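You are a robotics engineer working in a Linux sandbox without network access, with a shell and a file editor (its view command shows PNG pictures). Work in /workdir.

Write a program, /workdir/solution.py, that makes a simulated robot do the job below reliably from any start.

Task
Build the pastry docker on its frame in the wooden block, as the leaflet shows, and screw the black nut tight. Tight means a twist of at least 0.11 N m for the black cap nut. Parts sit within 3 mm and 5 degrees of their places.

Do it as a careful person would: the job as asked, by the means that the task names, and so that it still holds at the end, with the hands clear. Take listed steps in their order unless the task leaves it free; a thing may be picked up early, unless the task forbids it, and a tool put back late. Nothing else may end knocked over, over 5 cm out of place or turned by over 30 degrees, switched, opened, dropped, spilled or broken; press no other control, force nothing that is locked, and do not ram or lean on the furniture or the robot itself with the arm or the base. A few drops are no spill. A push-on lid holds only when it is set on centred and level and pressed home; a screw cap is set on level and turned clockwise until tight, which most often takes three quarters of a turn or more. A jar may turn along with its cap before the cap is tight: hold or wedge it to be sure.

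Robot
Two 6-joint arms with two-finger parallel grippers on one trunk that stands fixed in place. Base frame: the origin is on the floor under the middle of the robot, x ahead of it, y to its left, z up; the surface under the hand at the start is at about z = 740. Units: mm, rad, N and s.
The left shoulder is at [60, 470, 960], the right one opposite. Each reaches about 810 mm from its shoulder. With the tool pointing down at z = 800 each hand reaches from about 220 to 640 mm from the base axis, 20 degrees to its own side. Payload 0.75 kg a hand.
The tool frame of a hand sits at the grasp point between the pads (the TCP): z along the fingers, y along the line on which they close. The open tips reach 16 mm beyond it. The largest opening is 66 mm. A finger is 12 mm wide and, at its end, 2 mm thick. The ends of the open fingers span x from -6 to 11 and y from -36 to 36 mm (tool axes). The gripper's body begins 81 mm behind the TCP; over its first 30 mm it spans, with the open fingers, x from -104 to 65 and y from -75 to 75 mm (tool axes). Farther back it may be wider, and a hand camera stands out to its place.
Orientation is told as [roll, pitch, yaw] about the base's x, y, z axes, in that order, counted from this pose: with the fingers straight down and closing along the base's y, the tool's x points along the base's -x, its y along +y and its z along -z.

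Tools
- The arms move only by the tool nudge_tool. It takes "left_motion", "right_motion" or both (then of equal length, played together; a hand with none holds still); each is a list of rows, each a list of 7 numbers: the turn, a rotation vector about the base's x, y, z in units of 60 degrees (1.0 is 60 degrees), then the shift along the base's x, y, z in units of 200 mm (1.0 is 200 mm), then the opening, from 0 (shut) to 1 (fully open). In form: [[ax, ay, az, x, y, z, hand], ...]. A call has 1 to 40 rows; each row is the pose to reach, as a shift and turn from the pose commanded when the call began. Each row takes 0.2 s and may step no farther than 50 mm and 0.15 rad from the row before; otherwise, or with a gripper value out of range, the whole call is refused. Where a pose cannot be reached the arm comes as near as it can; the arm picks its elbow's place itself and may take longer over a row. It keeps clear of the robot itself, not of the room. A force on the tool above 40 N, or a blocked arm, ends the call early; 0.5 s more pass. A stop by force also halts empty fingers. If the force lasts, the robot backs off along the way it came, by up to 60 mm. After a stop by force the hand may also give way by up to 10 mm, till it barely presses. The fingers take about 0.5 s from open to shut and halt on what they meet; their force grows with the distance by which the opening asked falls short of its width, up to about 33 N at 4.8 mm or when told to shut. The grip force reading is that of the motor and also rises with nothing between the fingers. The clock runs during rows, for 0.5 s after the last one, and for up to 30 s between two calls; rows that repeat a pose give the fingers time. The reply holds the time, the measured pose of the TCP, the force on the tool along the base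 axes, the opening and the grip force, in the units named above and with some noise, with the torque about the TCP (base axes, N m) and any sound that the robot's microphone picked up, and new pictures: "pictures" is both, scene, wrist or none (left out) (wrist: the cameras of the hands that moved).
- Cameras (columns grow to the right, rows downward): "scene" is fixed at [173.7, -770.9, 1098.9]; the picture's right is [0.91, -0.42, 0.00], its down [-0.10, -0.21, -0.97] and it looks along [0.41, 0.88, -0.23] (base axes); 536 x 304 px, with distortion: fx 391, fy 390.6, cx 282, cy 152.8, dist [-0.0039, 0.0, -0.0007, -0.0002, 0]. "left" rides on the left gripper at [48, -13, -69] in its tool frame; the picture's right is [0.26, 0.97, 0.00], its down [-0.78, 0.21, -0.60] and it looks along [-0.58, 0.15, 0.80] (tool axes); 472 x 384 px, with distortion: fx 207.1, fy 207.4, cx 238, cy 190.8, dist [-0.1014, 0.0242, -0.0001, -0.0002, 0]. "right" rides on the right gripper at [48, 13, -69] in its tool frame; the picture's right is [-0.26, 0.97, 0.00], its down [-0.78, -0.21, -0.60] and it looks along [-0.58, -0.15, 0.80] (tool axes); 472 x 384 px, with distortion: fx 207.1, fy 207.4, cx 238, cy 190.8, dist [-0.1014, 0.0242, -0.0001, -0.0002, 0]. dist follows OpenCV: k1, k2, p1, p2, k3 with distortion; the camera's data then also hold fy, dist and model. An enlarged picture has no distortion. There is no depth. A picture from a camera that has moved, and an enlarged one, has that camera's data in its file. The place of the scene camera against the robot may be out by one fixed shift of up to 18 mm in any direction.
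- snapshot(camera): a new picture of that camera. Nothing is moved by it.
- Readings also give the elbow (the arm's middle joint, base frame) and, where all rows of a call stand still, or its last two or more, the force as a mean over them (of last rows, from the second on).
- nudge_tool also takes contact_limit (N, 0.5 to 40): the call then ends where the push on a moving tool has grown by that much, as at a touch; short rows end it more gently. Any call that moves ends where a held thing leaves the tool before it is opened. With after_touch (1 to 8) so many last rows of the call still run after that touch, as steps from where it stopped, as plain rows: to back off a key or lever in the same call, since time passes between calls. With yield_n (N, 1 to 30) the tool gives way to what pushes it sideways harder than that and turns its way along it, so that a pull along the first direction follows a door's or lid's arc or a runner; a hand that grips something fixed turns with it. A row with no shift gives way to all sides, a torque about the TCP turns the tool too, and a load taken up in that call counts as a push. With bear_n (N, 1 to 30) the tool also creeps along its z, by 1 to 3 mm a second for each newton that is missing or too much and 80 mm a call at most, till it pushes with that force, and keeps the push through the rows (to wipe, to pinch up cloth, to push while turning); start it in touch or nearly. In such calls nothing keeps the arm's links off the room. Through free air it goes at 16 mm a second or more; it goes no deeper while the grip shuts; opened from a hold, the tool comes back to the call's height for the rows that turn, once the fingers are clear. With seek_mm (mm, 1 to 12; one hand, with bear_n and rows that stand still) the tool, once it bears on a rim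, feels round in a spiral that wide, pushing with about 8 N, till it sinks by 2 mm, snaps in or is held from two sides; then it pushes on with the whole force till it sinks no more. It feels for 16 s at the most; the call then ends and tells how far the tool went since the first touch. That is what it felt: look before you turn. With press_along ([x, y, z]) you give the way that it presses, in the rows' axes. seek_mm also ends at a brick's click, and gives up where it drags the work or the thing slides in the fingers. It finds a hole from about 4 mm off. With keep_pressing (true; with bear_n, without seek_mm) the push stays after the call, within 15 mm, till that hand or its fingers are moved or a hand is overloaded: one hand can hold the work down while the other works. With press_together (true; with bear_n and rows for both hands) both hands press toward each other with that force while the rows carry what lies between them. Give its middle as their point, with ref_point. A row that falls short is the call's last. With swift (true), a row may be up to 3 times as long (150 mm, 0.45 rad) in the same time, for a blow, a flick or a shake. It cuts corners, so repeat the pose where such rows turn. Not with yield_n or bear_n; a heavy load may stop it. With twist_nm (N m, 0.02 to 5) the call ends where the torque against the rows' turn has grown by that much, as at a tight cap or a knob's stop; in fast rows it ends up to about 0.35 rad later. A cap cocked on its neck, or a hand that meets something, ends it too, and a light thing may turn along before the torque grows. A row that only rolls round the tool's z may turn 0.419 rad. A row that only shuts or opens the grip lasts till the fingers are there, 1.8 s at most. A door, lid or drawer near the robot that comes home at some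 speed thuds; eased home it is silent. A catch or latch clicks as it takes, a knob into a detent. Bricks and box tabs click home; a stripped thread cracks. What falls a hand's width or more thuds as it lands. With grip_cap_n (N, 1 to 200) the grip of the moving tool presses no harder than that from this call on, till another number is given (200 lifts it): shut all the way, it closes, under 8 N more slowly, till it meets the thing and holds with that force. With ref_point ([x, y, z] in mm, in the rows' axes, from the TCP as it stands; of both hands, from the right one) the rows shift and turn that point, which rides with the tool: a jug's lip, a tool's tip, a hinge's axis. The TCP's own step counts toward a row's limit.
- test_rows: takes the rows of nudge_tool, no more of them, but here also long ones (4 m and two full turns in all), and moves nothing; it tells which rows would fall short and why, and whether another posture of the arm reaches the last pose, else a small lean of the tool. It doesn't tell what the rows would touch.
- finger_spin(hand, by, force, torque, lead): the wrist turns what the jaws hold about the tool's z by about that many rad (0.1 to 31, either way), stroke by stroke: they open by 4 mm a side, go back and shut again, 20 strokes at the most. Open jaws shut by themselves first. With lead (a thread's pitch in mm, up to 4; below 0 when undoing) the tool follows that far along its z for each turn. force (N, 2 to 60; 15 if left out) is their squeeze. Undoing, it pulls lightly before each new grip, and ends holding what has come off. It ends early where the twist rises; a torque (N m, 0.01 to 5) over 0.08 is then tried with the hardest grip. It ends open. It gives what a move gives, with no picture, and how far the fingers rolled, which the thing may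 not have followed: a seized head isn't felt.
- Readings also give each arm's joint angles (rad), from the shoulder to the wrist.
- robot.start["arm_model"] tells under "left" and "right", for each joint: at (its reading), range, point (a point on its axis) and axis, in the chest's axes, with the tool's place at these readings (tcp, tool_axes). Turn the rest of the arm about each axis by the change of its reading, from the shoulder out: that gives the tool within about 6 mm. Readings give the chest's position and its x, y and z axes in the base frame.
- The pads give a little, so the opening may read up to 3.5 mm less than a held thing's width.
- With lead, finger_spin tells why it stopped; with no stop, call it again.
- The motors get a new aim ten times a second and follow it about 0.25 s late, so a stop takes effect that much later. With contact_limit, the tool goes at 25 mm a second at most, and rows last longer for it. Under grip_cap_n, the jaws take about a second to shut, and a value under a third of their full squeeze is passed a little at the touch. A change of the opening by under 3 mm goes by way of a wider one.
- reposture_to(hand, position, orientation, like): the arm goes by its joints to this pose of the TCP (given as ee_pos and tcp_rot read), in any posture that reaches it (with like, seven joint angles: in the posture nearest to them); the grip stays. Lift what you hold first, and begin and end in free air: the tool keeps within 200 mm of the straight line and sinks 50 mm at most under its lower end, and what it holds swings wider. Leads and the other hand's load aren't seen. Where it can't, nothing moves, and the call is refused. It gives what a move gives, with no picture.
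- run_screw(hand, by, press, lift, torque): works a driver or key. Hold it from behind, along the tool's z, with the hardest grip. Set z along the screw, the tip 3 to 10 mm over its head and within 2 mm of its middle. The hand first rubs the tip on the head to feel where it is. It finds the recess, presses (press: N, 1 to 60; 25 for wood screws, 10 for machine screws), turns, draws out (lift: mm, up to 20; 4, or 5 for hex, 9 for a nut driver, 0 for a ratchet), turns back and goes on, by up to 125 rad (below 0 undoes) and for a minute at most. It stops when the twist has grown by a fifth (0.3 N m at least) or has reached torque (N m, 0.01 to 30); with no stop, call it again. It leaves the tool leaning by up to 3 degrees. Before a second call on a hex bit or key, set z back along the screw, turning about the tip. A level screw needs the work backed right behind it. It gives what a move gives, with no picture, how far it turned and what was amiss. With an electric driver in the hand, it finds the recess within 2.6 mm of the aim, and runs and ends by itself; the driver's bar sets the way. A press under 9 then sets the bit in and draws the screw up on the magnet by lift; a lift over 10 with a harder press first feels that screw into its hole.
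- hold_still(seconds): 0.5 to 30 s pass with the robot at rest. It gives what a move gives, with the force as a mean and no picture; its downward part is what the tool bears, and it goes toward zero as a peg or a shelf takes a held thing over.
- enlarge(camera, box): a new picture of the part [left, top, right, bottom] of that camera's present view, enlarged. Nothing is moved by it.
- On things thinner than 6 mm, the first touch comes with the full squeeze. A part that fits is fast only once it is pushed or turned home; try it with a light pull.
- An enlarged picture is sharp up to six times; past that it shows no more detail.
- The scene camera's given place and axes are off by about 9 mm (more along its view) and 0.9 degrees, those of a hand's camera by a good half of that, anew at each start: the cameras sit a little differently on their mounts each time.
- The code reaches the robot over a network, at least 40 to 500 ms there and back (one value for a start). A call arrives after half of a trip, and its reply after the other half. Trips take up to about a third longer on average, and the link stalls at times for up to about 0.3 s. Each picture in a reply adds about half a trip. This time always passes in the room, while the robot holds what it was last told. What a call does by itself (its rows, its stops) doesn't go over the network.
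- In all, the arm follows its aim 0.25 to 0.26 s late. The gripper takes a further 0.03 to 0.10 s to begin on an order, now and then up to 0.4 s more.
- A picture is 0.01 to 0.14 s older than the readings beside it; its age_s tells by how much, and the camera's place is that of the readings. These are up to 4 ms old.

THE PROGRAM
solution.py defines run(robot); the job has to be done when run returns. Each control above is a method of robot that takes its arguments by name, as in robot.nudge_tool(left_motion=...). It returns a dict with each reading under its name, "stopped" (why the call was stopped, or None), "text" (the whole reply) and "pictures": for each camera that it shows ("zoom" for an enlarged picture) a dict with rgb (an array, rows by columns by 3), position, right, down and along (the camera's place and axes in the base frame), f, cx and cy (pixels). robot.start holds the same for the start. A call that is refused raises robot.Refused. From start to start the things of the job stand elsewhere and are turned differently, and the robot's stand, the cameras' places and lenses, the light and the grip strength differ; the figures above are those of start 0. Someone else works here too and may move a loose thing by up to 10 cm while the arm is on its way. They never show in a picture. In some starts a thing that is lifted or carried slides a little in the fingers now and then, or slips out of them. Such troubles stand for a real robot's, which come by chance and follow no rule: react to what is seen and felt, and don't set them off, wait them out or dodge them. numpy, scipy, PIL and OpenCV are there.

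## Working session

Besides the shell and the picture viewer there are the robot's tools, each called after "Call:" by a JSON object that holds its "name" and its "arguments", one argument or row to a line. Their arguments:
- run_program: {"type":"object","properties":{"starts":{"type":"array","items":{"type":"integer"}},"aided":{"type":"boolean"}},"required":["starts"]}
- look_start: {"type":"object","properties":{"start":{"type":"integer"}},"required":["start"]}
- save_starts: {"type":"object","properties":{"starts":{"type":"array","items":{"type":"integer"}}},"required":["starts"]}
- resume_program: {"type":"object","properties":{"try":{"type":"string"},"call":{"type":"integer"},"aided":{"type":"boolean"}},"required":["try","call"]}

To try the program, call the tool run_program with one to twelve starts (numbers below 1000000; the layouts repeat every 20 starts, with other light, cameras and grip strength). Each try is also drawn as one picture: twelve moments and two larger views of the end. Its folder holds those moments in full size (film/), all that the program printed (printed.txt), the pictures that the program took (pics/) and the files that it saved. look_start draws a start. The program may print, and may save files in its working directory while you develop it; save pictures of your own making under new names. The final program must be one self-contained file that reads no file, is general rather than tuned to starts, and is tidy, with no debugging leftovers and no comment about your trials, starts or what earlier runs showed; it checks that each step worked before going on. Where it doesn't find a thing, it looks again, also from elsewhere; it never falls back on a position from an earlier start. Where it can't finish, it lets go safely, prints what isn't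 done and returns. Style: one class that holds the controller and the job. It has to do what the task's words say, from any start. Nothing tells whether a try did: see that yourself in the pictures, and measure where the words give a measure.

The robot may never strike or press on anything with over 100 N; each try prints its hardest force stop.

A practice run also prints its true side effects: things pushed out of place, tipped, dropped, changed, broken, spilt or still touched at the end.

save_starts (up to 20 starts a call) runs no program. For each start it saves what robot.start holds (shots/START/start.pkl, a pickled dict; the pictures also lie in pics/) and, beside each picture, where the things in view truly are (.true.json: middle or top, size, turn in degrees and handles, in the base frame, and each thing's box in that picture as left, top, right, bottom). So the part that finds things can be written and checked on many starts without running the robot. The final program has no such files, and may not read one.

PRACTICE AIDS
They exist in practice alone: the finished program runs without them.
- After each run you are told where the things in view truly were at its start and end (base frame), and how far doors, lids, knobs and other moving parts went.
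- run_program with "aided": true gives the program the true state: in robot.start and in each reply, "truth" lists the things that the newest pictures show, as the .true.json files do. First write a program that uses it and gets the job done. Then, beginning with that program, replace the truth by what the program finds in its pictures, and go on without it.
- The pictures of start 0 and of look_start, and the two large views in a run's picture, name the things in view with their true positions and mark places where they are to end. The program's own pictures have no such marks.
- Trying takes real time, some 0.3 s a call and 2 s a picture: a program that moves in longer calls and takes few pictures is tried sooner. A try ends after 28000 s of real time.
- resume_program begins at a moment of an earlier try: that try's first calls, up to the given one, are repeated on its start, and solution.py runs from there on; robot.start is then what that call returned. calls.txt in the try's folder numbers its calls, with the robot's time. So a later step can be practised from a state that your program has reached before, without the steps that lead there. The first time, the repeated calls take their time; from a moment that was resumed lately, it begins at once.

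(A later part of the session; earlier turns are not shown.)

```bash
cd /workdir && grep -h DROP runs/019_start*/printed.txt | sed -E "s/DROP (\w+) ([0-9]+).*'centre': (\[[^]]*\]).*'tilt': ([0-9]+).*/\1 \4/" | sort | uniq -c; show(){ awk -v a=$2 -v b=$3 '{n=$1; gsub(/[\[\]]/,"",n); if(n+0>=a && n+0<=b) print}' runs/$1/printed.txt | grep -v "calibration\|stops so far" | cut -c1-170; }; show 019_start8 38 135 | grep -v "TRUE\|held"
```

```text
     25 nut 0
      4 nut 180
      4 nut 90
     22 spacer 0
     29 spacer 180
      4 spacer 90
[39 68s] scan [('wheel', [635.0, 280.0]), ('wheel', [521.0, 198.0]), ('spacer', [393.0, 127.0]), ('nut', [525.0, 289.0])]
[41 72s] scan [('wheel', [639.0, 281.0]), ('wheel', [522.0, 198.0]), ('spacer', [393.0, 128.0]), ('nut', [527.0, 290.0])]
[42 72s] seen spacer [395.4  125.4  740.62] axis [ 0.16 -0.43] score 0.79
[45 78s] seen spacer [395.22 126.23 740.14] axis [ 0.08 -0.4 ] score 0.78
[46 80s] settle [-1.11  0.79  0.16] [-0.08  0.2   0.43]
[49 82s] seen spacer [395.22 126.13 766.4 ] axis [0.28 0.07] score 0.81
[53 89s] scan [('wheel', [636.0, 280.0]), ('wheel', [521.0, 199.0]), ('spacer', [400.0, 119.0]), ('nut', [524.0, 289.0])]
[55 93s] scan [('wheel', [640.0, 284.0]), ('wheel', [523.0, 200.0]), ('spacer', [400.0, 120.0]), ('nut', [528.0, 286.0])]
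[56 93s] seen spacer [402.08 118.79 741.34] axis [ 0.26 -0.37] score 0.73
[59 99s] seen spacer [402.23 119.03 741.18] axis [ 0.05 -0.28] score 0.83
[60 101s] settle [-0.32  0.46 -0.55] [-0.07  0.1   0.08]
[63 104s] seen spacer [400.7  118.78 766.13] axis [0.82 0.44] score 0.83
  [65] nudge_tool: heard: thud
  [66] nudge_tool: left hand out of reach, approached as far as the arm can: row 2 (row 2: the arm can't take that pose from this posture; short by 8.0 mm and 0.017 rad)
[67 109s] scan [('wheel', [524.0, 203.0]), ('spacer', [410.0, 112.0])]
[69 113s] scan [('spacer', [408.0, 112.0])]
[70 113s] seen spacer [410.16 111.37 740.74] axis [ 0.45 -0.43] score 0.71
  [72] STOPPED nudge_tool stopped in row 3 (left hand): the force on the tool passed its limit at 40 N (the readings are from after the stop); the commanded pose is now t
[74 121s] seen spacer [410.16 111.37 740.74] axis [ 0.45 -0.43] score 0.0
[77 124s] scan []
[79 129s] scan []
[81 134s] scan []
[83 136s] scan []
[85 137s] scan []
[88 139s] scan []
[90 141s] scan []
[92 142s] scan []
[95 147s] scan [('wheel', [624.0, -298.0]), ('wheel', [545.0, -188.0]), ('spacer', [664.0, -211.0]), ('spacer', [513.0, -274.0])]
[97 150s] scan [('wheel', [627.0, -299.0]), ('spacer', [671.0, -207.0]), ('spacer', [514.0, -274.0])]
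[98 150s] seen spacer [ 509.56 -274.99  750.64] axis [ 0.09 -0.45] score 0.68
[101 156s] seen spacer [ 507.15 -274.57  749.81] axis [-0.09 -0.89] score 0.64
[102 158s] settle [-0.34 -0.65 -0.58] [-0.13 -0.25  0.32]
[105 161s] seen spacer [ 502.67 -271.77  773.39] axis [ 0.98 -1.32] score 0.68
[107 168s] set down [  1.8  -11.57  11.1 ]
[112 177s] scan []
[115 184s] scan [('spacer', [645.0, -203.0])]
[116 184s] seen spacer [ 642.51 -204.61  749.27] axis [ 0.55 -0.76] score 0.58
[119 190s] seen spacer [ 641.83 -206.25  748.71] axis [ 1.13 -1.2 ] score 0.75
[120 192s] settle [ -0.4    1.59 -12.84] [-0.64  0.2   1.73]
[121 193s] settle [  1.13   1.62 -11.66] [-0.25 -0.08  0.77]
[122 194s] settle [  0.93   1.41 -12.16] [-0.29 -0.1   0.86]
[123 195s] settle [ -1.4   -0.   -13.44] [-0.67  0.62  0.76]
[128 203s] scan [('wheel', [613.0, -295.0]), ('spacer', [645.0, -207.0])]
[129 203s] seen spacer [ 642.39 -208.27  748.28] axis [ 0.35 -0.04] score 0.65
[132 208s] seen spacer [ 642.17 -208.5   748.53] axis [0.86 0.01] score 0.79
[133 210s] settle [ -5.33  -0.26 -17.56] [-0.66  1.4   0.9 ]
[134 211s] settle [ -3.54  -0.51 -15.08] [-0.63  0.86  0.64]
[135 213s] settle [ -4.29  -0.97 -15.88] [-0.81  1.04  0.64]
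```

View /workdir/runs/019_start8/film.png

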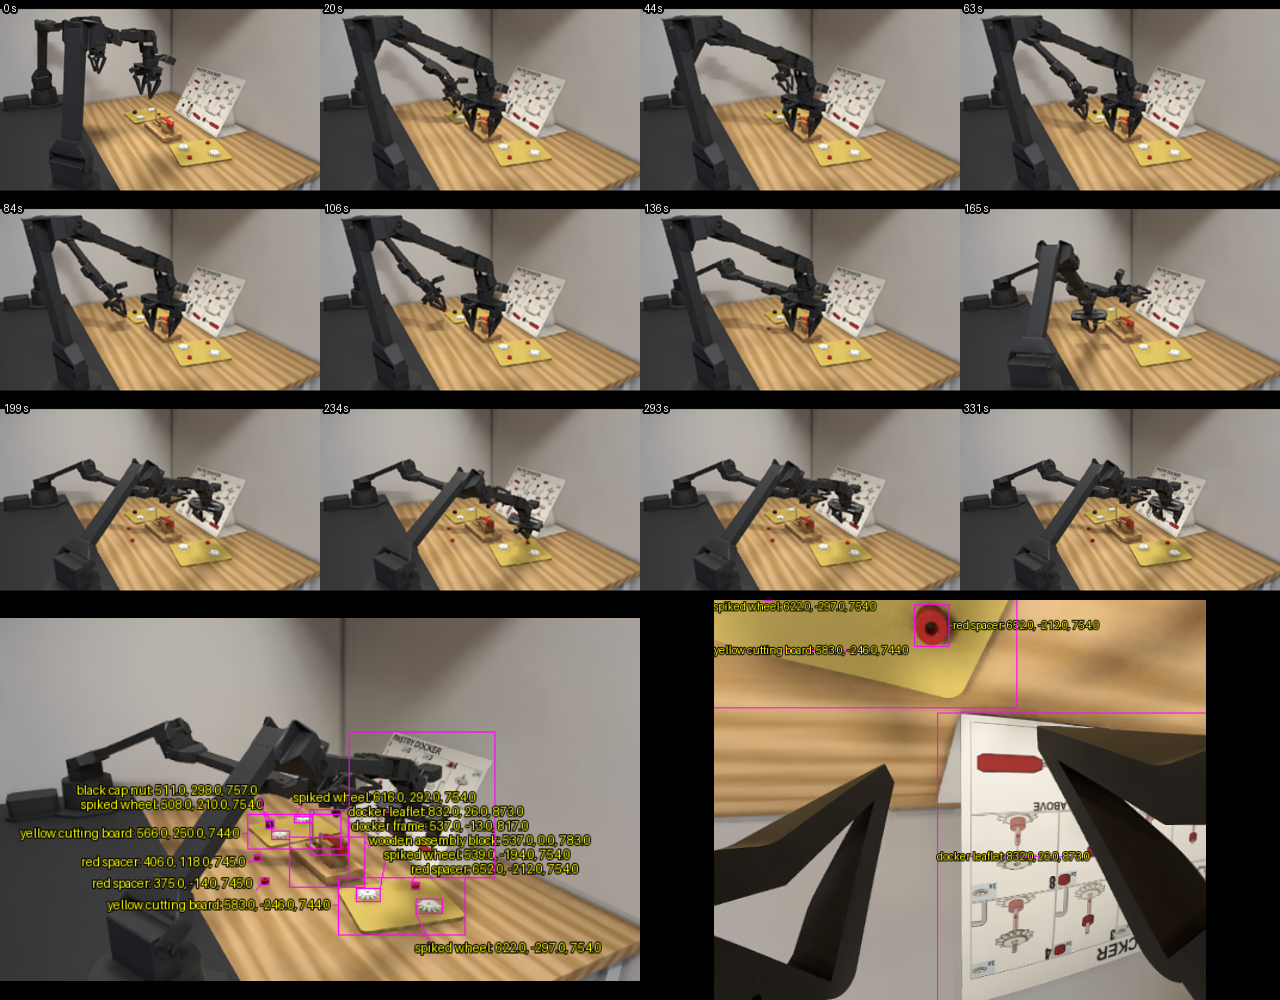

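```bash
cd /workdir && ls && cat mk.sh && wc -l src/*.py && cat src/1_geom.py src/2_vision.py
```

```text
__pycache__
an1.py
an2.py
an3.py
an4.py
an5.py
an6.py
base.py
dev.py
e1.py
e2.py
e3.py
e4.py
ed.py
fit0.py
g.py
kin.py
lay.py
mk.sh
mont.py
pics
runs
shots
solution.py
src
start0
t1.py
t10.py
t11.py
t2.py
t3.py
t4.py
t5.py
t6.py
t7.py
t8.py
t9.py
v
x1.py
x10.py
x2.py
x3.py
x4.py
x5.py
x6.py
x7.py
x8.py
x9.py
#!/bin/bash
cat src/[1-8]*.py src/9_dev.py > solution.py
if [ -n "$2" ]; then echo "BLOB='$(base64 -w0 $2)'" >> solution.py; fi
cat $1 >> solution.py
python -c "import solution"
  159 src/1_geom.py
  201 src/2_vision.py
   42 src/2b_blobs.py
  222 src/3_ctrl.py
  481 src/4_job.py
   49 src/9_dev.py
 1154 total
"""Builds the pastry docker: wheels and spacers in turn onto the axle, then the cap nut, screwed tight.

The arms are soft and their readings are off by several degrees, so all fine work is measured with
the hand cameras: outlines of the parts are fitted to enlarged pictures, and the same fits calibrate
the arms as the job goes on. Lengths are in mm, angles in rad.
"""
from types import SimpleNamespace

import cv2
import numpy as np
from scipy.ndimage import map_coordinates
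from scipy.optimize import least_squares
from scipy.spatial.transform import Rotation

DEG = np.pi / 180
UP = np.array([0.0, 0.0, 1.0])
TOOL_DOWN = np.diag([-1.0, 1.0, -1.0])
TABLE_Z = 740.0

# The leaflet's order, and the parts' measures. A part's origin is the middle of its underside.
ORDER = ("wheel", "spacer", "wheel", "spacer", "wheel", "spacer", "wheel", "nut")
WIDTH = {"wheel": 51.0, "spacer": 19.0, "nut": 26.0}
HEIGHT = {"wheel": 10.0, "spacer": 10.0, "nut": 17.0}
GRIP_HEIGHT = {"wheel": 3.0, "spacer": 3.8, "nut": 6.0}
GOOD_FIT = {"wheel": 0.38, "spacer": 0.38, "nut": 0.48, "tip": 0.52, "collar": 0.55, "fingers": 0.6}
PITCH = 30 * DEG
AXLE_LENGTH = 81.5
HANDLE_HEIGHT = 78.0

# The nut: how far below the tip its underside lies when set on and when home, the swing of the hand
# to each side in a stroke, and the twists (N m) that it must have and that are aimed at.
NUT_SET_ON, NUT_HOME = 3.5, 9.5
STROKE = 50 * DEG
STROKE_LEAN = 31 * DEG
TIGHT, AIMED_TWIST = 0.11, 0.23

# Weights of red, green and blue that make a part brighter than whatever lies behind it.
TINT = {"wheel": (-0.75, 0.0, 1.0), "spacer": (0.7, -1.0, 0.0), "nut": (-0.6, -0.6, 0.3),
        "collar": (-0.9, 0.0, 1.0), "tip": (-0.9, 0.0, 1.0), "fingers": (-0.5, -0.3, 0.0)}

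# The arms: the joints that move, how far friction holds each behind its aim, and where the fingers end.
JOINTS = [0, 1, 3, 4, 5, 6]
FRICTION = np.array([0.0046, 0.0135, 0.007, 0.0025, 0.003, 0.005])
FINGERTIPS = np.array([3.4, 0.0, 16.0])
FULL_OPENING = 66.0
LEAN = 24 * DEG
REACH = 675.0
WRIST_REACH = 584.0


# ---------------------------------------------------------------------------------------- geometry

def turn(vector):
    return cv2.Rodrigues(np.array(vector, float))[0]


def turn_of(matrix):
    return Rotation.from_matrix(matrix).as_rotvec()


def unit(vector):
    return vector / np.maximum(np.linalg.norm(vector, axis=-1, keepdims=True), 1e-9)


def swing(start, end):
    """The shortest turn that takes one direction into another."""
    axis = np.cross(start, end)
    return turn(unit(axis) * np.arctan2(np.linalg.norm(axis), np.dot(start, end)))


def pose(position, axes=np.eye(3)):
    matrix = np.eye(4)
    matrix[:3, :3], matrix[:3, 3] = axes, position
    return matrix


def inverse(frame):
    return pose(-frame[:3, :3].T @ frame[:3, 3], frame[:3, :3].T)


def carry(frame, points):
    return np.asarray(points, float) @ frame[:3, :3].T + frame[:3, 3]


def shifted(frame, shift):
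    return pose(frame[:3, 3] + shift, frame[:3, :3])


def gap(start, end):
    """Shift and turn from one pose to another, along the base's axes."""
    return np.r_[end[:3, 3] - start[:3, 3], turn_of(end[:3, :3] @ start[:3, :3].T)]


def spin_of(frame):
    level = swing(frame[:3, 2], UP) @ frame[:3, 0]
    return np.arctan2(level[1], level[0])


def spin_to(start, end):
    return np.arctan2(end[1] - start[1], end[0] - start[0])


def upright(frame):
    return pose(frame[:3, 3], turn(UP * spin_of(frame)))


def wrapped(angle, period):
    return (angle + period / 2) % period - period / 2


def tilt_of(frame):
    return np.arccos(np.clip(frame[2, 2], -1, 1))


def between(start, end, share):
    change = gap(start, end) * share
    return pose(start[:3, 3] + change[:3], turn(change[3:]) @ start[:3, :3])


def leaning(heading, lean):
    """Tool axes with the jaws level and the fingers leaning out along a heading."""
    return turn(UP * heading) @ turn([0, -lean, 0]) @ TOOL_DOWN


def chain(arm, joints):
    """The pose of the fingertips at these joint angles, and how it changes with each joint."""
    frame, axes, points = np.eye(4), [], []
    for axis, point, angle in zip(arm.axes, arm.points, joints - arm.home_joints):
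        axes.append(frame[:3, :3] @ axis)
        points.append(carry(frame, point))
        rotation = turn(axis * angle)
        frame = frame @ pose(point - rotation @ point, rotation)
    frame, axes = frame @ arm.home, np.array(axes)
    return frame, np.r_[np.cross(axes, frame[:3, 3] - points).T, axes.T]


def within_reach(arm, goal):
    """The goal, with the fingers leaning farther out if the wrist would not get there otherwise."""
    for _ in range(60):
        wrist = carry(goal, arm.wrist) - arm.shoulder
        if np.linalg.norm(wrist) < WRIST_REACH:
            break
        goal = pose(goal[:3, 3], turn(unit(np.cross(wrist, UP)) * 0.5 * DEG) @ goal[:3, :3])
    return goal


def solve_joints(arm, goal, joints):
    """Joint angles near the given ones that bring the fingertips to a pose, the elbow kept bent."""
    scale = np.repeat([1.0, 200.0], 3)
    for _ in range(40):
        frame, slopes = chain(arm, joints)
        miss, slopes = gap(frame, goal) * scale, slopes * scale[:, None]
        if np.linalg.norm(miss) < 0.01:
            break
        step = np.linalg.solve(slopes.T @ slopes + 4 * np.eye(6), slopes.T @ miss)
        joints = joints + step * min(1.0, 0.25 / np.abs(step).max())
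        joints[2] = max(joints[2], 0.25)
    return joints


# ---------------------------------------------------------------------------------------- pictures

def project(view, points):
    """Pixels at which points appear. A view holds a picture, its lens data and its camera's pose."""
    local = carry(inverse(view.frame), points)
    flat = local[..., :2] / np.maximum(local[..., 2:], 1e-3)
    square = np.minimum((flat ** 2).sum(-1, keepdims=True), 3.0)
    return view.centre + view.f * flat * (1 + view.k1 * square + view.k2 * square ** 2)


def rays(view, pixels):
    bent = (np.asarray(pixels, float) - view.centre) / view.f
    flat = bent
    for _ in range(8):
        square = (flat ** 2).sum(-1, keepdims=True)
        flat = bent / (1 + view.k1 * square + view.k2 * square ** 2)
    return unit(np.concatenate([flat, np.ones_like(flat[..., :1])], -1) @ view.frame[:3, :3].T)


def on_level(view, pixels, height):
    """Where the rays through these pixels meet the level plane at that height."""
    eye, way = view.frame[:3, 3], rays(view, pixels)
    return eye + way * (height - eye[2]) / np.minimum(way[..., 2:], -0.05)


def arc(radius, height, angles):
    """Points of a level circle and their tangents."""
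    cos, sin = np.cos(angles), np.sin(angles)
    return np.c_[radius * cos, radius * sin, 0 * cos + height], np.c_[-sin, cos, 0 * cos]


def flanks(low, high, eye, count):
    """The two outline edges of an upright cone between two (radius, height) pairs."""
    slope = (high[0] - low[0]) / (high[1] - low[1])
    spread = np.arccos(np.clip((low[0] + slope * (eye[2] - low[1])) / np.hypot(eye[0], eye[1]), -1, 1))
    angles = np.arctan2(eye[1], eye[0]) + np.array([spread, -spread])
    foot, head = arc(*low, angles)[0], arc(*high, angles)[0]
    points = foot[:, None] + (head - foot)[:, None] * np.linspace(0, 1, count)[:, None]
    return points.reshape(-1, 3), np.repeat((head - foot) * [[1], [-1]], count, axis=0)


def spikes(eye):
    """Outline of the outer half of a wheel's spikes, without what the hub hides."""
    points, tangents = [], []
    for angle in np.arange(12) * PITCH:
        out = np.array([np.cos(angle), np.sin(angle), 0.0])
        spike = pose([0, 0, 5], np.c_[np.cross(UP, out), UP, out])
        local = carry(inverse(spike), eye)
        facing = np.arctan2(local[1], local[0]) + np.pi * (local[2] > 25.5)
        sides, end = flanks((2.38, 20.5), (1.45, 24.7), local, 4), arc(1.28, 25.5, facing + np.array([-0.4, 0, 0.4]))
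        points.append(carry(spike, np.r_[sides[0], end[0]]))
        tangents.append(np.r_[sides[1], end[1] * (1 if local[2] > 25.5 else -1)] @ spike[:3, :3].T)
    points, tangents = np.concatenate(points), np.concatenate(tangents)
    at_top = points + (eye - points) * (10 - points[:, 2:]) / (eye[2] - points[:, 2:])
    free = np.hypot(at_top[:, 0], at_top[:, 1]) > 16.2
    return points[free], tangents[free]


def dome(eye, angles):
    """Points and tangents where the line of sight grazes the nut's dome."""
    out, along = arc(1, 0, angles)
    rise = np.clip(np.arctan2(10 - out @ eye, eye[2] - 15), 0.835, 1.172)
    return out * 18.3 * np.cos(rise)[:, None] + np.outer(18.3 * np.sin(rise) - 0.57, UP), along


def finger_edges():
    """Outline of the open fingers, from the middle between their ends."""
    points, tangents = [], []
    for side in (1, -1):
        for start, way in (((5.05, 34.68, 0), (4.16, 8.6, -20)), ((5.05, 33, 0), (-10.1, 0, 0)),
                           ((-5.05, 33, 0), (-7.75, 2.12, -25))):
            points.append((np.array(start) + np.outer(np.linspace(0.1, 0.9, 12), way)) * [1, side, 1])
            tangents.append(np.tile(np.multiply(way, [side, 1, side]) * (1 if way[0] < 0 else -1), (12, 1)))
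    return np.concatenate(points), np.concatenate(tangents)


def outline(kind, eye):
    """A thing's edges as seen from the eye: points, tangents, and which are outer edges."""
    near = np.arctan2(eye[1], eye[0])
    far, half, full = near + np.pi, np.linspace(-1, 1, 30), np.arange(30) * np.pi / 15
    if kind == "wheel":
        outer, inner = [spikes(eye)], [arc(15.6, 10, far + 1.3 * half), arc(4.26, 10, full)]
    elif kind == "spacer":
        outer = [arc(9.1, 10, far + 0.8 * half), arc(9.5, 0.4, near + 1.35 * half), flanks((9.5, 1), (9.5, 9), eye, 8)]
        inner = [arc(4.26, 10, full)]
    elif kind == "nut":
        outer = [dome(eye, far + 1.2 * half), arc(12.54, 0, near + 1.2 * half), arc(12.24, 11.42, near + 1.3 * half),
                 flanks((12.6, 1), (12.6, 10), eye, 15)]
        inner = []
    elif kind == "fingers":
        outer, inner = [finger_edges()], []
    elif kind == "collar":
        outer, inner = [arc(9, 0, far + np.sign(half) * 0.5 + 2.6 * half)], []
    else:
        outer = []
        inner = [flanks((2.95, -10.6), (2.95, -2), eye, 16), arc(1.97, 0, full),
                 arc(2.95, -11.1, near + 1.2 * half[::2])]
    points, tangents = (np.concatenate(column) for column in zip(*(outer + inner)))
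    return points, tangents, np.arange(len(points)) < sum(len(edge[0]) for edge in outer)


def traced(view, kind, frame):
    """A posed thing's edge points, their pixels, their outward normals in space and in the picture."""
    eye = view.frame[:3, 3]
    points, tangents, outer = outline(kind, carry(inverse(frame), eye))
    points = carry(frame, points)
    normals = np.cross(points - eye, tangents @ frame[:3, :3].T)
    across = normals @ view.frame[:3, :2]
    size = np.maximum(np.linalg.norm(across, axis=1, keepdims=True), 1e-9)
    return points, project(view, points), normals / size, across / size, outer


def search_outline(view, kind, guesses, slack):
    """Slides each guessed pose across the picture by up to slack, to where it meets most edges.

    Gives the poses so found, the best first."""
    eye = view.frame[:3, 3]
    per_mm = view.f / max(carry(inverse(view.frame), guesses[0][:3, 3])[2], 80)
    cell = max(1.0, per_mm * (0.2 if kind == "tip" else 0.4))
    small = cv2.resize(cv2.GaussianBlur(view.rgb, (0, 0), cell), None, fx=1 / cell, fy=1 / cell)
    reach = int(slack * per_mm / cell) + 1
    pad = 2 * reach + 1
    slopes = np.stack([cv2.Sobel(small, -1, 1, 0), cv2.Sobel(small, -1, 0, 1)]) / 8
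    slopes = np.pad(slopes, ((0, 0), (pad, pad), (pad, pad), (0, 0)))
    tinted, cap = slopes @ np.float32(TINT[kind]), 0.03 * view.rgb.mean()
    plain = slopes[..., 0 if kind != "wheel" else 1]
    found = []
    for guess in guesses:
        _, pixels, _, across, outer = traced(view, kind, guess)
        total = np.zeros((pad, pad), np.float32)
        corners = np.round((pixels + 0.5) / cell - 0.5).astype(int) + pad - reach
        for (u, v), (nu, nv), is_outer in zip(corners, np.float32(across), outer):
            window = (tinted if is_outer else plain)[:, max(v, 0):v + pad, max(u, 0):u + pad]
            if window.shape[1:] == total.shape:
                slope = window[0] * nu + window[1] * nv
                total += np.clip(-slope if is_outer else np.abs(slope), 0, cap)
        v, u = np.unravel_index(total.argmax(), total.shape)
        middle = guess[:3, 3]
        way = rays(view, project(view, middle) + (np.array([u, v]) - reach) * cell)
        axes = swing(unit(middle - eye), way) @ guess[:3, :3]
        found.append((total[v, u] / len(pixels), pose(eye + way * np.linalg.norm(middle - eye), axes)))
    return [frame for _, frame in sorted(found, key=lambda entry: -entry[0])]


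def edge_offsets(image, tint, pixels, across, outer, reach):
    """How far along its normal the picture's edge lies from each pixel, and how clear it is (0 to 1)."""
    steps = np.arange(-reach - 1, reach + 1.01, 0.5)
    beside = across[:, ::-1] * [1, -1]
    spots = (pixels[:, None, None] + across[:, None, None] * steps[:, None, None]
             + beside[:, None, None] * np.array([[-1.5], [0.0], [1.5]]))
    colours = np.stack([map_coordinates(image[..., c], [spots[..., 1], spots[..., 0]], order=1,
                                        mode="nearest").mean(2) for c in range(3)], -1)
    change, steps = colours[:, 2:] - colours[:, :-2], steps[1:-1]
    strength = np.where(outer[:, None], -change @ np.array(tint), np.linalg.norm(change, axis=2) / 1.5)
    peak = np.clip((strength * np.exp(-0.7 * (steps / reach) ** 2)).argmax(1), 1, len(steps) - 2)
    before, top, after = (strength[np.arange(len(peak)), peak + k] for k in (-1, 0, 1))
    inside = ((pixels > 2) & (pixels < np.array(image.shape[1::-1]) - 3)).all(1)
    valid = inside & (top >= before) & (top >= after) & (top > 0)
    offsets = steps[peak] + valid * 0.25 * (before - after) / np.minimum(before - 2 * top + after, -1e-6)
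    return offsets, valid * top ** 2 / (top ** 2 + (0.015 * image.mean()) ** 2)


def fit_outline(view, kind, frame, prior, spread):
    """Refines a pose on the picture's edges, held to the prior within spread (mm, rad).

    Gives the pose and the share of the outline that lies on a clear edge."""
    image = cv2.GaussianBlur(view.rgb, (0, 0), 0.9)
    hold = np.repeat(1 / np.array(spread, float) ** 2, 3)
    coarse = 2.2 if kind == "nut" else 1.0
    for reach in coarse * np.array([9, 7, 5, 4, 3, 3, 2.5]):
        points, pixels, normals, across, outer = traced(view, kind, frame)
        offsets, clear = edge_offsets(image, TINT[kind], pixels, across, outer, reach)
        scale = view.f / carry(inverse(view.frame), points)[:, 2:]
        slopes = scale * np.c_[normals, np.cross(points - frame[:3, 3], normals)]
        to_prior, step = gap(frame, prior), np.zeros(6)
        to_prior[3:] = turn_of(swing(frame[:3, 2], prior[:3, 2]))
        for _ in range(5):
            weighted = slopes.T * clear / (1 + ((offsets - slopes @ step) / (0.3 * reach)) ** 2)
            step = np.linalg.solve(weighted @ slopes + np.diag(hold), weighted @ offsets + hold * to_prior)
        frame = pose(frame[:3, 3] + step[:3], turn(step[3:]) @ frame[:3, :3])
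    misses = offsets - slopes @ step
    return frame, float(np.mean(clear * (np.abs(misses) < 1.3 * coarse)))


def locate(view, kind, guesses, slack, spread):
    """Finds a thing near one of its guessed poses in an enlarged picture. Gives its pose and the fit's score."""
    if kind == "nut":
        view = SimpleNamespace(**{**vars(view), "rgb": np.sqrt(255 * view.rgb)})
    eye = view.frame[:3, 3]
    depths = np.linspace(-0.18, 0.18, 13) if kind == "fingers" else (-0.06, -0.03, 0.0, 0.03, 0.06)
    starts = search_outline(view, kind, [shifted(guess, (guess[:3, 3] - eye) * depth)
                                         for guess in guesses for depth in depths], slack)
    fits = [fit_outline(view, kind, start, max(guesses, key=lambda guess: guess[:3, 2] @ start[:3, 2]), spread)
            for start in starts[:3] + guesses[:1]]
    return max(fits, key=lambda fit: fit[1])


def any_spin(kind, frame):
    """Guesses for a thing of which it is not known how it is turned about its axis."""
    return [frame @ pose(0, turn(UP * PITCH * k / 6)) for k in range(6 if kind == "wheel" else 1)]
```

```bash
cd /workdir && cat src/2b_blobs.py src/3_ctrl.py
```

```text
def blobs(view, kind, height):
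    """Outlines, on the level plane at that height, of the patches of a kind's colour that lie on wood or board."""
    red, green, blue = np.moveaxis(cv2.GaussianBlur(view.rgb, (0, 0), 0.6), -1, 0)
    warm = (blue < 0.78 * red) & (green > 0.6 * red) & (red > 40)
    usual = np.median(red[warm]) if warm.any() else 150.0
    if kind == "wheel":
        mask = (blue > 0.8 * red) & (blue > 0.45 * usual)
    elif kind == "nut":
        mask = (red < 0.42 * usual) & (blue > 0.45 * red) | (red < 0.25 * usual) & (green > 0.6 * red)
    else:
        mask = (green < 0.56 * red) & (red > 0.25 * usual)
    found = []
    for contour in cv2.findContours(np.uint8(mask), cv2.RETR_EXTERNAL, cv2.CHAIN_APPROX_NONE)[0]:
        if cv2.contourArea(contour) < 20:
            continue
        patch = cv2.drawContours(np.zeros(mask.shape, np.uint8), [contour], 0, 1, -1)
        around = cv2.dilate(patch, np.ones((11, 11))) > cv2.dilate(patch, np.ones((5, 5)))
        if warm[around].mean() > 0.55:
            found.append(np.float32(on_level(view, contour[:, 0], height)[:, :2]))
    return found


def spot_parts(view, kind):
    """Rough places of the patches in a wide picture that have the colour and size of a part."""
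    places = []
    for edge in blobs(view, kind, TABLE_Z + 5 + HEIGHT[kind] / 2):
        middle, sides, _ = cv2.minAreaRect(edge)
        if 0.65 * WIDTH[kind] < min(sides) and max(sides) < 1.15 * WIDTH[kind] + 1.3 * HEIGHT[kind]:
            places.append(np.array([*middle, TABLE_Z + 5]))
    return places


def spot_handle(view):
    """Middle and direction of the frame's red handle, or None."""
    for edge in blobs(view, "handle", TABLE_Z + HANDLE_HEIGHT):
        middle, sides, angle = cv2.minAreaRect(edge)
        if 75 < max(sides) < 125 and 14 < min(sides) < 45:
            angle = (angle + 90 * (sides[1] > sides[0])) * DEG
            return np.array([*middle, TABLE_Z + HANDLE_HEIGHT]), np.array([np.cos(angle), np.sin(angle), 0.0])
    return None


# ------------------------------------------------------------------------------------------- robot

class Docker:
    """The controller and the job. Hand poses are those of the point between the fingers' ends."""

    def __init__(self, robot):
        self.robot = robot
        self.reading = robot.start
        self.arms = [self.new_arm(name) for name in ("left", "right")]
        self.builder, self.helper = self.arms
        self.working = None
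        self.spotted, self.rejected = [], []
        self.tip = self.handle = None
        self.level = 0

    # ---- arms

    def new_arm(self, name):
        start = self.robot.start
        model, lens = start["arm_model"][name], start["pictures"][name]
        chest = pose(start["chest position"], np.array(start["chest axes"]).T)
        tool = pose(model["tcp"], Rotation.from_matrix(np.array(model["tool_axes"]).T).as_matrix())
        arm = SimpleNamespace(
            name=name, lens=lens, home=chest @ tool @ pose(FINGERTIPS), home_joints=np.array(model["at"])[JOINTS],
            points=carry(chest, model["point"])[JOINTS], axes=unit(np.array(model["axis"])[JOINTS] @ chest[:3, :3].T),
            offsets=np.zeros(6), camera_twist=np.zeros(3), things=[], calibrated=False,
            aim=None, push=np.zeros(6), extra_lag=np.zeros((2, 6)), opening=FULL_OPENING)
        arm.shoulder, arm.joints = arm.points[1], arm.home_joints
        arm.wrist = carry(inverse(arm.home), arm.points[4])
        arm.nominal_mount = inverse(self.read_pose(arm)) @ self.camera_pose(lens)
        arm.mount = arm.nominal_mount
        return arm

    def read_pose(self, arm):
        axes = Rotation.from_euler("xyz", self.reading[arm.name + "_tcp_rot"]).as_matrix() @ TOOL_DOWN
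        return pose(self.reading[arm.name + "_ee_pos"], axes) @ pose(FINGERTIPS)

    def take(self, reading):
        self.reading = reading
        for arm in self.arms:
            arm.joints = solve_joints(arm, self.read_pose(arm), np.array(reading[arm.name + "_joint angles"])[JOINTS])

    def hand(self, arm, joints=None):
        """Where the hand truly is, as far as the calibration tells."""
        return chain(arm, (arm.joints if joints is None else joints) + arm.offsets)[0]

    def heading_to(self, arm, point):
        return np.arctan2(point[1] - arm.shoulder[1], point[0] - arm.shoulder[0])

    def lag(self, arm, joints, push):
        """How far each joint's aim has to lead it: by its sag, and by its friction the way it is pushed."""
        reach = np.linalg.norm((chain(arm, joints)[0][:3, 3] - arm.shoulder)[:2])
        sag = np.array([0, -3.8e-5 * reach, -0.010, 0, -0.001, 0])
        return sag + push * FRICTION + (arm.extra_lag[0] * (1 - push) + arm.extra_lag[1] * (1 + push)) / 2

    def regain_aim(self, arm):
        """Gives the arm a known aim at its present place; all rows are counted from the aim."""
        arm.push = np.zeros(6)
        arm.aim = chain(arm, arm.joints + self.lag(arm, arm.joints, arm.push))[0] @ pose(-FINGERTIPS)
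        angles = Rotation.from_matrix(arm.aim[:3, :3] @ TOOL_DOWN).as_euler("xyz")
        self.take(self.robot.reposture_to(hand=arm.name, position=arm.aim[:3, 3].tolist(), orientation=angles.tolist(),
                                          like=list(self.reading[arm.name + "_joint angles"])))

    def send(self, arm, aims, **options):
        """Plays tool aims as rows. Gives the reason for an early stop, or None."""
        for first in range(0, len(aims), 40):
            batch, rows = aims[first:first + 40], []
            for aim in batch:
                change = gap(arm.aim, aim)
                rows.append([*(change[3:] / (60 * DEG)), *(change[:3] / 200), arm.opening / FULL_OPENING])
            self.take(self.robot.nudge_tool(**{arm.name + "_motion": np.array(rows).tolist()}, **options))
            arm.aim = batch[-1]
            if self.reading["stopped"]:
                stopped = self.reading["stopped"]
                self.regain_aim(arm)
                return stopped
        return None

    def glide(self, arm, *goals, pace=26.0, free=True, **options):
        """Moves the hand along straight lines through the goals, at about pace mm a row.

        Each joint's aim leads it by its lag. In free air, what is then missed improves the lags."""
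        start, path = self.hand(arm), []
        for goal in goals:
            change = gap(start, goal)
            count = int(max(np.linalg.norm(change[:3]), 250 * np.linalg.norm(change[3:])) / pace) + 1
            path += [between(start, goal, k / count) for k in range(1, count + 1)]
            start = goal
        last = path[-2] if len(path) > 1 else self.hand(arm)
        path[-1:] = [between(last, start, share) for share in (0.65, 0.92, 1.0)]
        joints, aims = arm.joints, [arm.aim]
        for step in path:
            wanted = solve_joints(arm, within_reach(arm, step), joints + arm.offsets) - arm.offsets
            arm.push, joints = np.clip(arm.push + (wanted - joints) / 0.0005, -1, 1), wanted
            aim = chain(arm, joints + self.lag(arm, joints, arm.push))[0] @ pose(-FINGERTIPS)
            count = int((np.linalg.norm(gap(aims[-1], aim).reshape(2, 3), axis=1) / (48, 0.14)).max()) + 1
            aims += [between(aims[-1], aim, k / count) for k in range(1, count + 1)]
        stopped = self.send(arm, aims[1:], **options)
        if free and not stopped:
            shares = np.array([1 - arm.push, 1 + arm.push]) / 2
            arm.extra_lag = np.clip(arm.extra_lag + 0.2 * shares * (joints - arm.joints), -0.015, 0.015)
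        return stopped

    def settle(self, arm, goal, within, tries=5):
        """Glides to a pose and corrects until the hand is within (across, in height) mm of it."""
        for _ in range(tries):
            self.glide(arm, goal)
            miss = gap(self.hand(arm), goal)
            self.note("settle", miss[:3], miss[3:] / DEG)
            if np.hypot(miss[0], miss[1]) < within[0] and abs(miss[2]) < within[1]:
                return True
        return False

    def set_opening(self, arm, opening, **options):
        arm.opening = float(np.clip(opening, 0, FULL_OPENING))
        self.send(arm, [arm.aim] * 2, **options)
        return self.reading[arm.name + "_grip_width"]

    # ---- cameras

    @staticmethod
    def camera_pose(picture):
        axes = np.c_[picture["right"], picture["down"], picture["along"]]
        return pose(picture["position"], Rotation.from_matrix(axes).as_matrix())

    def camera(self, arm, joints=None):
        return self.hand(arm, joints) @ pose(0, turn(arm.camera_twist)) @ arm.mount

    def as_view(self, arm, picture, joints):
        bend = picture.get("dist", (0.0, 0.0))
        return SimpleNamespace(rgb=np.float32(picture["rgb"]), frame=self.camera(arm, joints), joints=joints,
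                               f=picture["f"], centre=np.array([picture["cx"], picture["cy"]]), k1=bend[0], k2=bend[1])

    def look(self, arm, point=None, radius=None):
        """A picture of the hand's camera: all of it, or enlarged to show radius mm around a point."""
        if point is None:
            picture = self.robot.snapshot(camera=arm.name)["pictures"][arm.name]
        else:
            whole = self.as_view(arm, arm.lens, arm.joints)
            size = np.array(whole.rgb.shape[1::-1])
            pixels = project(whole, point + radius * np.r_[whole.frame[:3, :2].T, -whole.frame[:3, :2].T])
            half = size * np.clip((np.ptp(pixels, axis=0) / size).max(), 1 / 6, 0.9) / 2
            middle = np.clip(project(whole, point), half, size - half)
            box = np.r_[middle - half, middle + half].round().astype(int).tolist()
            picture = self.robot.enlarge(camera=arm.name, box=box)["pictures"]["zoom"]
        read = self.camera_pose(picture) @ inverse(arm.nominal_mount)
        return self.as_view(arm, picture, solve_joints(arm, read, arm.joints))

    def find_camera(self, arm):
        """Measures how the camera sits on its mount, by the open fingers that it sees."""
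        hand = self.hand(arm)
        view = self.look(arm, hand[:3, 3], 45)
        fingers, score = locate(view, "fingers", [hand], 14, (20, 0.002))
        self.seen(view, "fingers", fingers, score)
        if score > GOOD_FIT["fingers"]:
            arm.mount = shifted(arm.mount, -carry(inverse(hand), fingers[:3, 3]))
        return score > GOOD_FIT["fingers"]

    def viewpoint(self, arm, point, distance, heading=None, lean=LEAN):
        """A hand pose from which the camera sees a point at that distance, clear of the fingers."""
        axes = leaning(self.heading_to(arm, point) if heading is None else heading, lean)
        return pose(point - axes @ (arm.mount[:3, 3] + distance * unit(np.array([-0.25, -arm.mount[1, 3] / distance, 1]))), axes)

    def note(self, *words):
        pass

    def seen(self, view, kind, frame, score):
        pass

    def measure(self, arm, kind, guesses, slack, spread=(20, 0.01)):
        """Enlarges a thing near its guessed poses. Gives the joint angles and its pose before the camera, or None."""
        middle = carry(guesses[0], [0, 0, HEIGHT.get(kind, -10) / 2])
        view = self.look(arm, middle, WIDTH.get(kind, 18) / 2 + slack + 4)
        frame, score = locate(view, kind, guesses, slack, spread)
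        self.seen(view, kind, frame, score)
        return (view.joints, inverse(view.frame) @ frame) if score > GOOD_FIT[kind] else None

    def placed(self, arm, found):
        """The pose in the room of what was measured."""
        return self.camera(arm, found[0]) @ found[1]

    def sight(self, arm, thing, slack):
        """Measures a resting thing anew and lets that improve the calibration. Tells whether it was there."""
        spread = (20, 0.15 if thing.kind == "wheel" else 0.01)
        guesses = [thing.frame] if thing.sightings and slack < 8 else any_spin(thing.kind, thing.frame)
        found = self.measure(arm, thing.kind, guesses, slack, spread)
        if found is None:
            return False
        frame = self.placed(arm, found)
        if arm.calibrated and np.linalg.norm(gap(thing.frame, frame)[:3]) > 4:
            thing.sightings = []
        if not arm.calibrated or tilt_of(frame) < 2 * DEG:
            if not thing.sightings:
                arm.things.append(SimpleNamespace(kind=thing.kind, sightings=thing.sightings))
            thing.sightings.append(found)
            if thing.kind == "wheel" or len(thing.sightings) > 1:
                self.calibrate(arm)
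        thing.frame = self.placed(arm, found)
        return True

    def calibrate(self, arm):
        """Fits the joints' offsets and the camera's twist so that things seen stay put and wheels lie level."""
        usual = DEG * np.array([0.1, 2, 2, 4, 4, 4, 0.5, 0.5, 0.5])

        def misses(values):
            arm.offsets, arm.camera_twist = values[:6], values[6:]
            found = [values / usual]
            for thing in arm.things:
                frames = np.array([self.placed(arm, found) for found in thing.sightings])
                if len(frames) > 1:
                    found.append((frames[:, :3, 3] - frames[:, :3, 3].mean(0)) / (0.35, 0.35, 0.5))
                if len(frames) and thing.kind == "wheel":
                    spins = wrapped(np.array([spin_of(frame) - spin_of(frames[0]) for frame in frames]), PITCH)
                    found += [frames[:, :2, 2] / (0.15 * DEG), (spins - spins.mean()) / (0.25 * DEG)]
            return np.concatenate([np.ravel(miss) for miss in found])

        fit = least_squares(misses, np.r_[arm.offsets, arm.camera_twist], x_scale=usual, loss="soft_l1",
                            f_scale=2.0, ftol=1e-3, max_nfev=25)
        misses(fit.x)
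        self.note("calibration", fit.x / DEG, "rms", float(np.sqrt(np.mean(fit.fun ** 2))))
```

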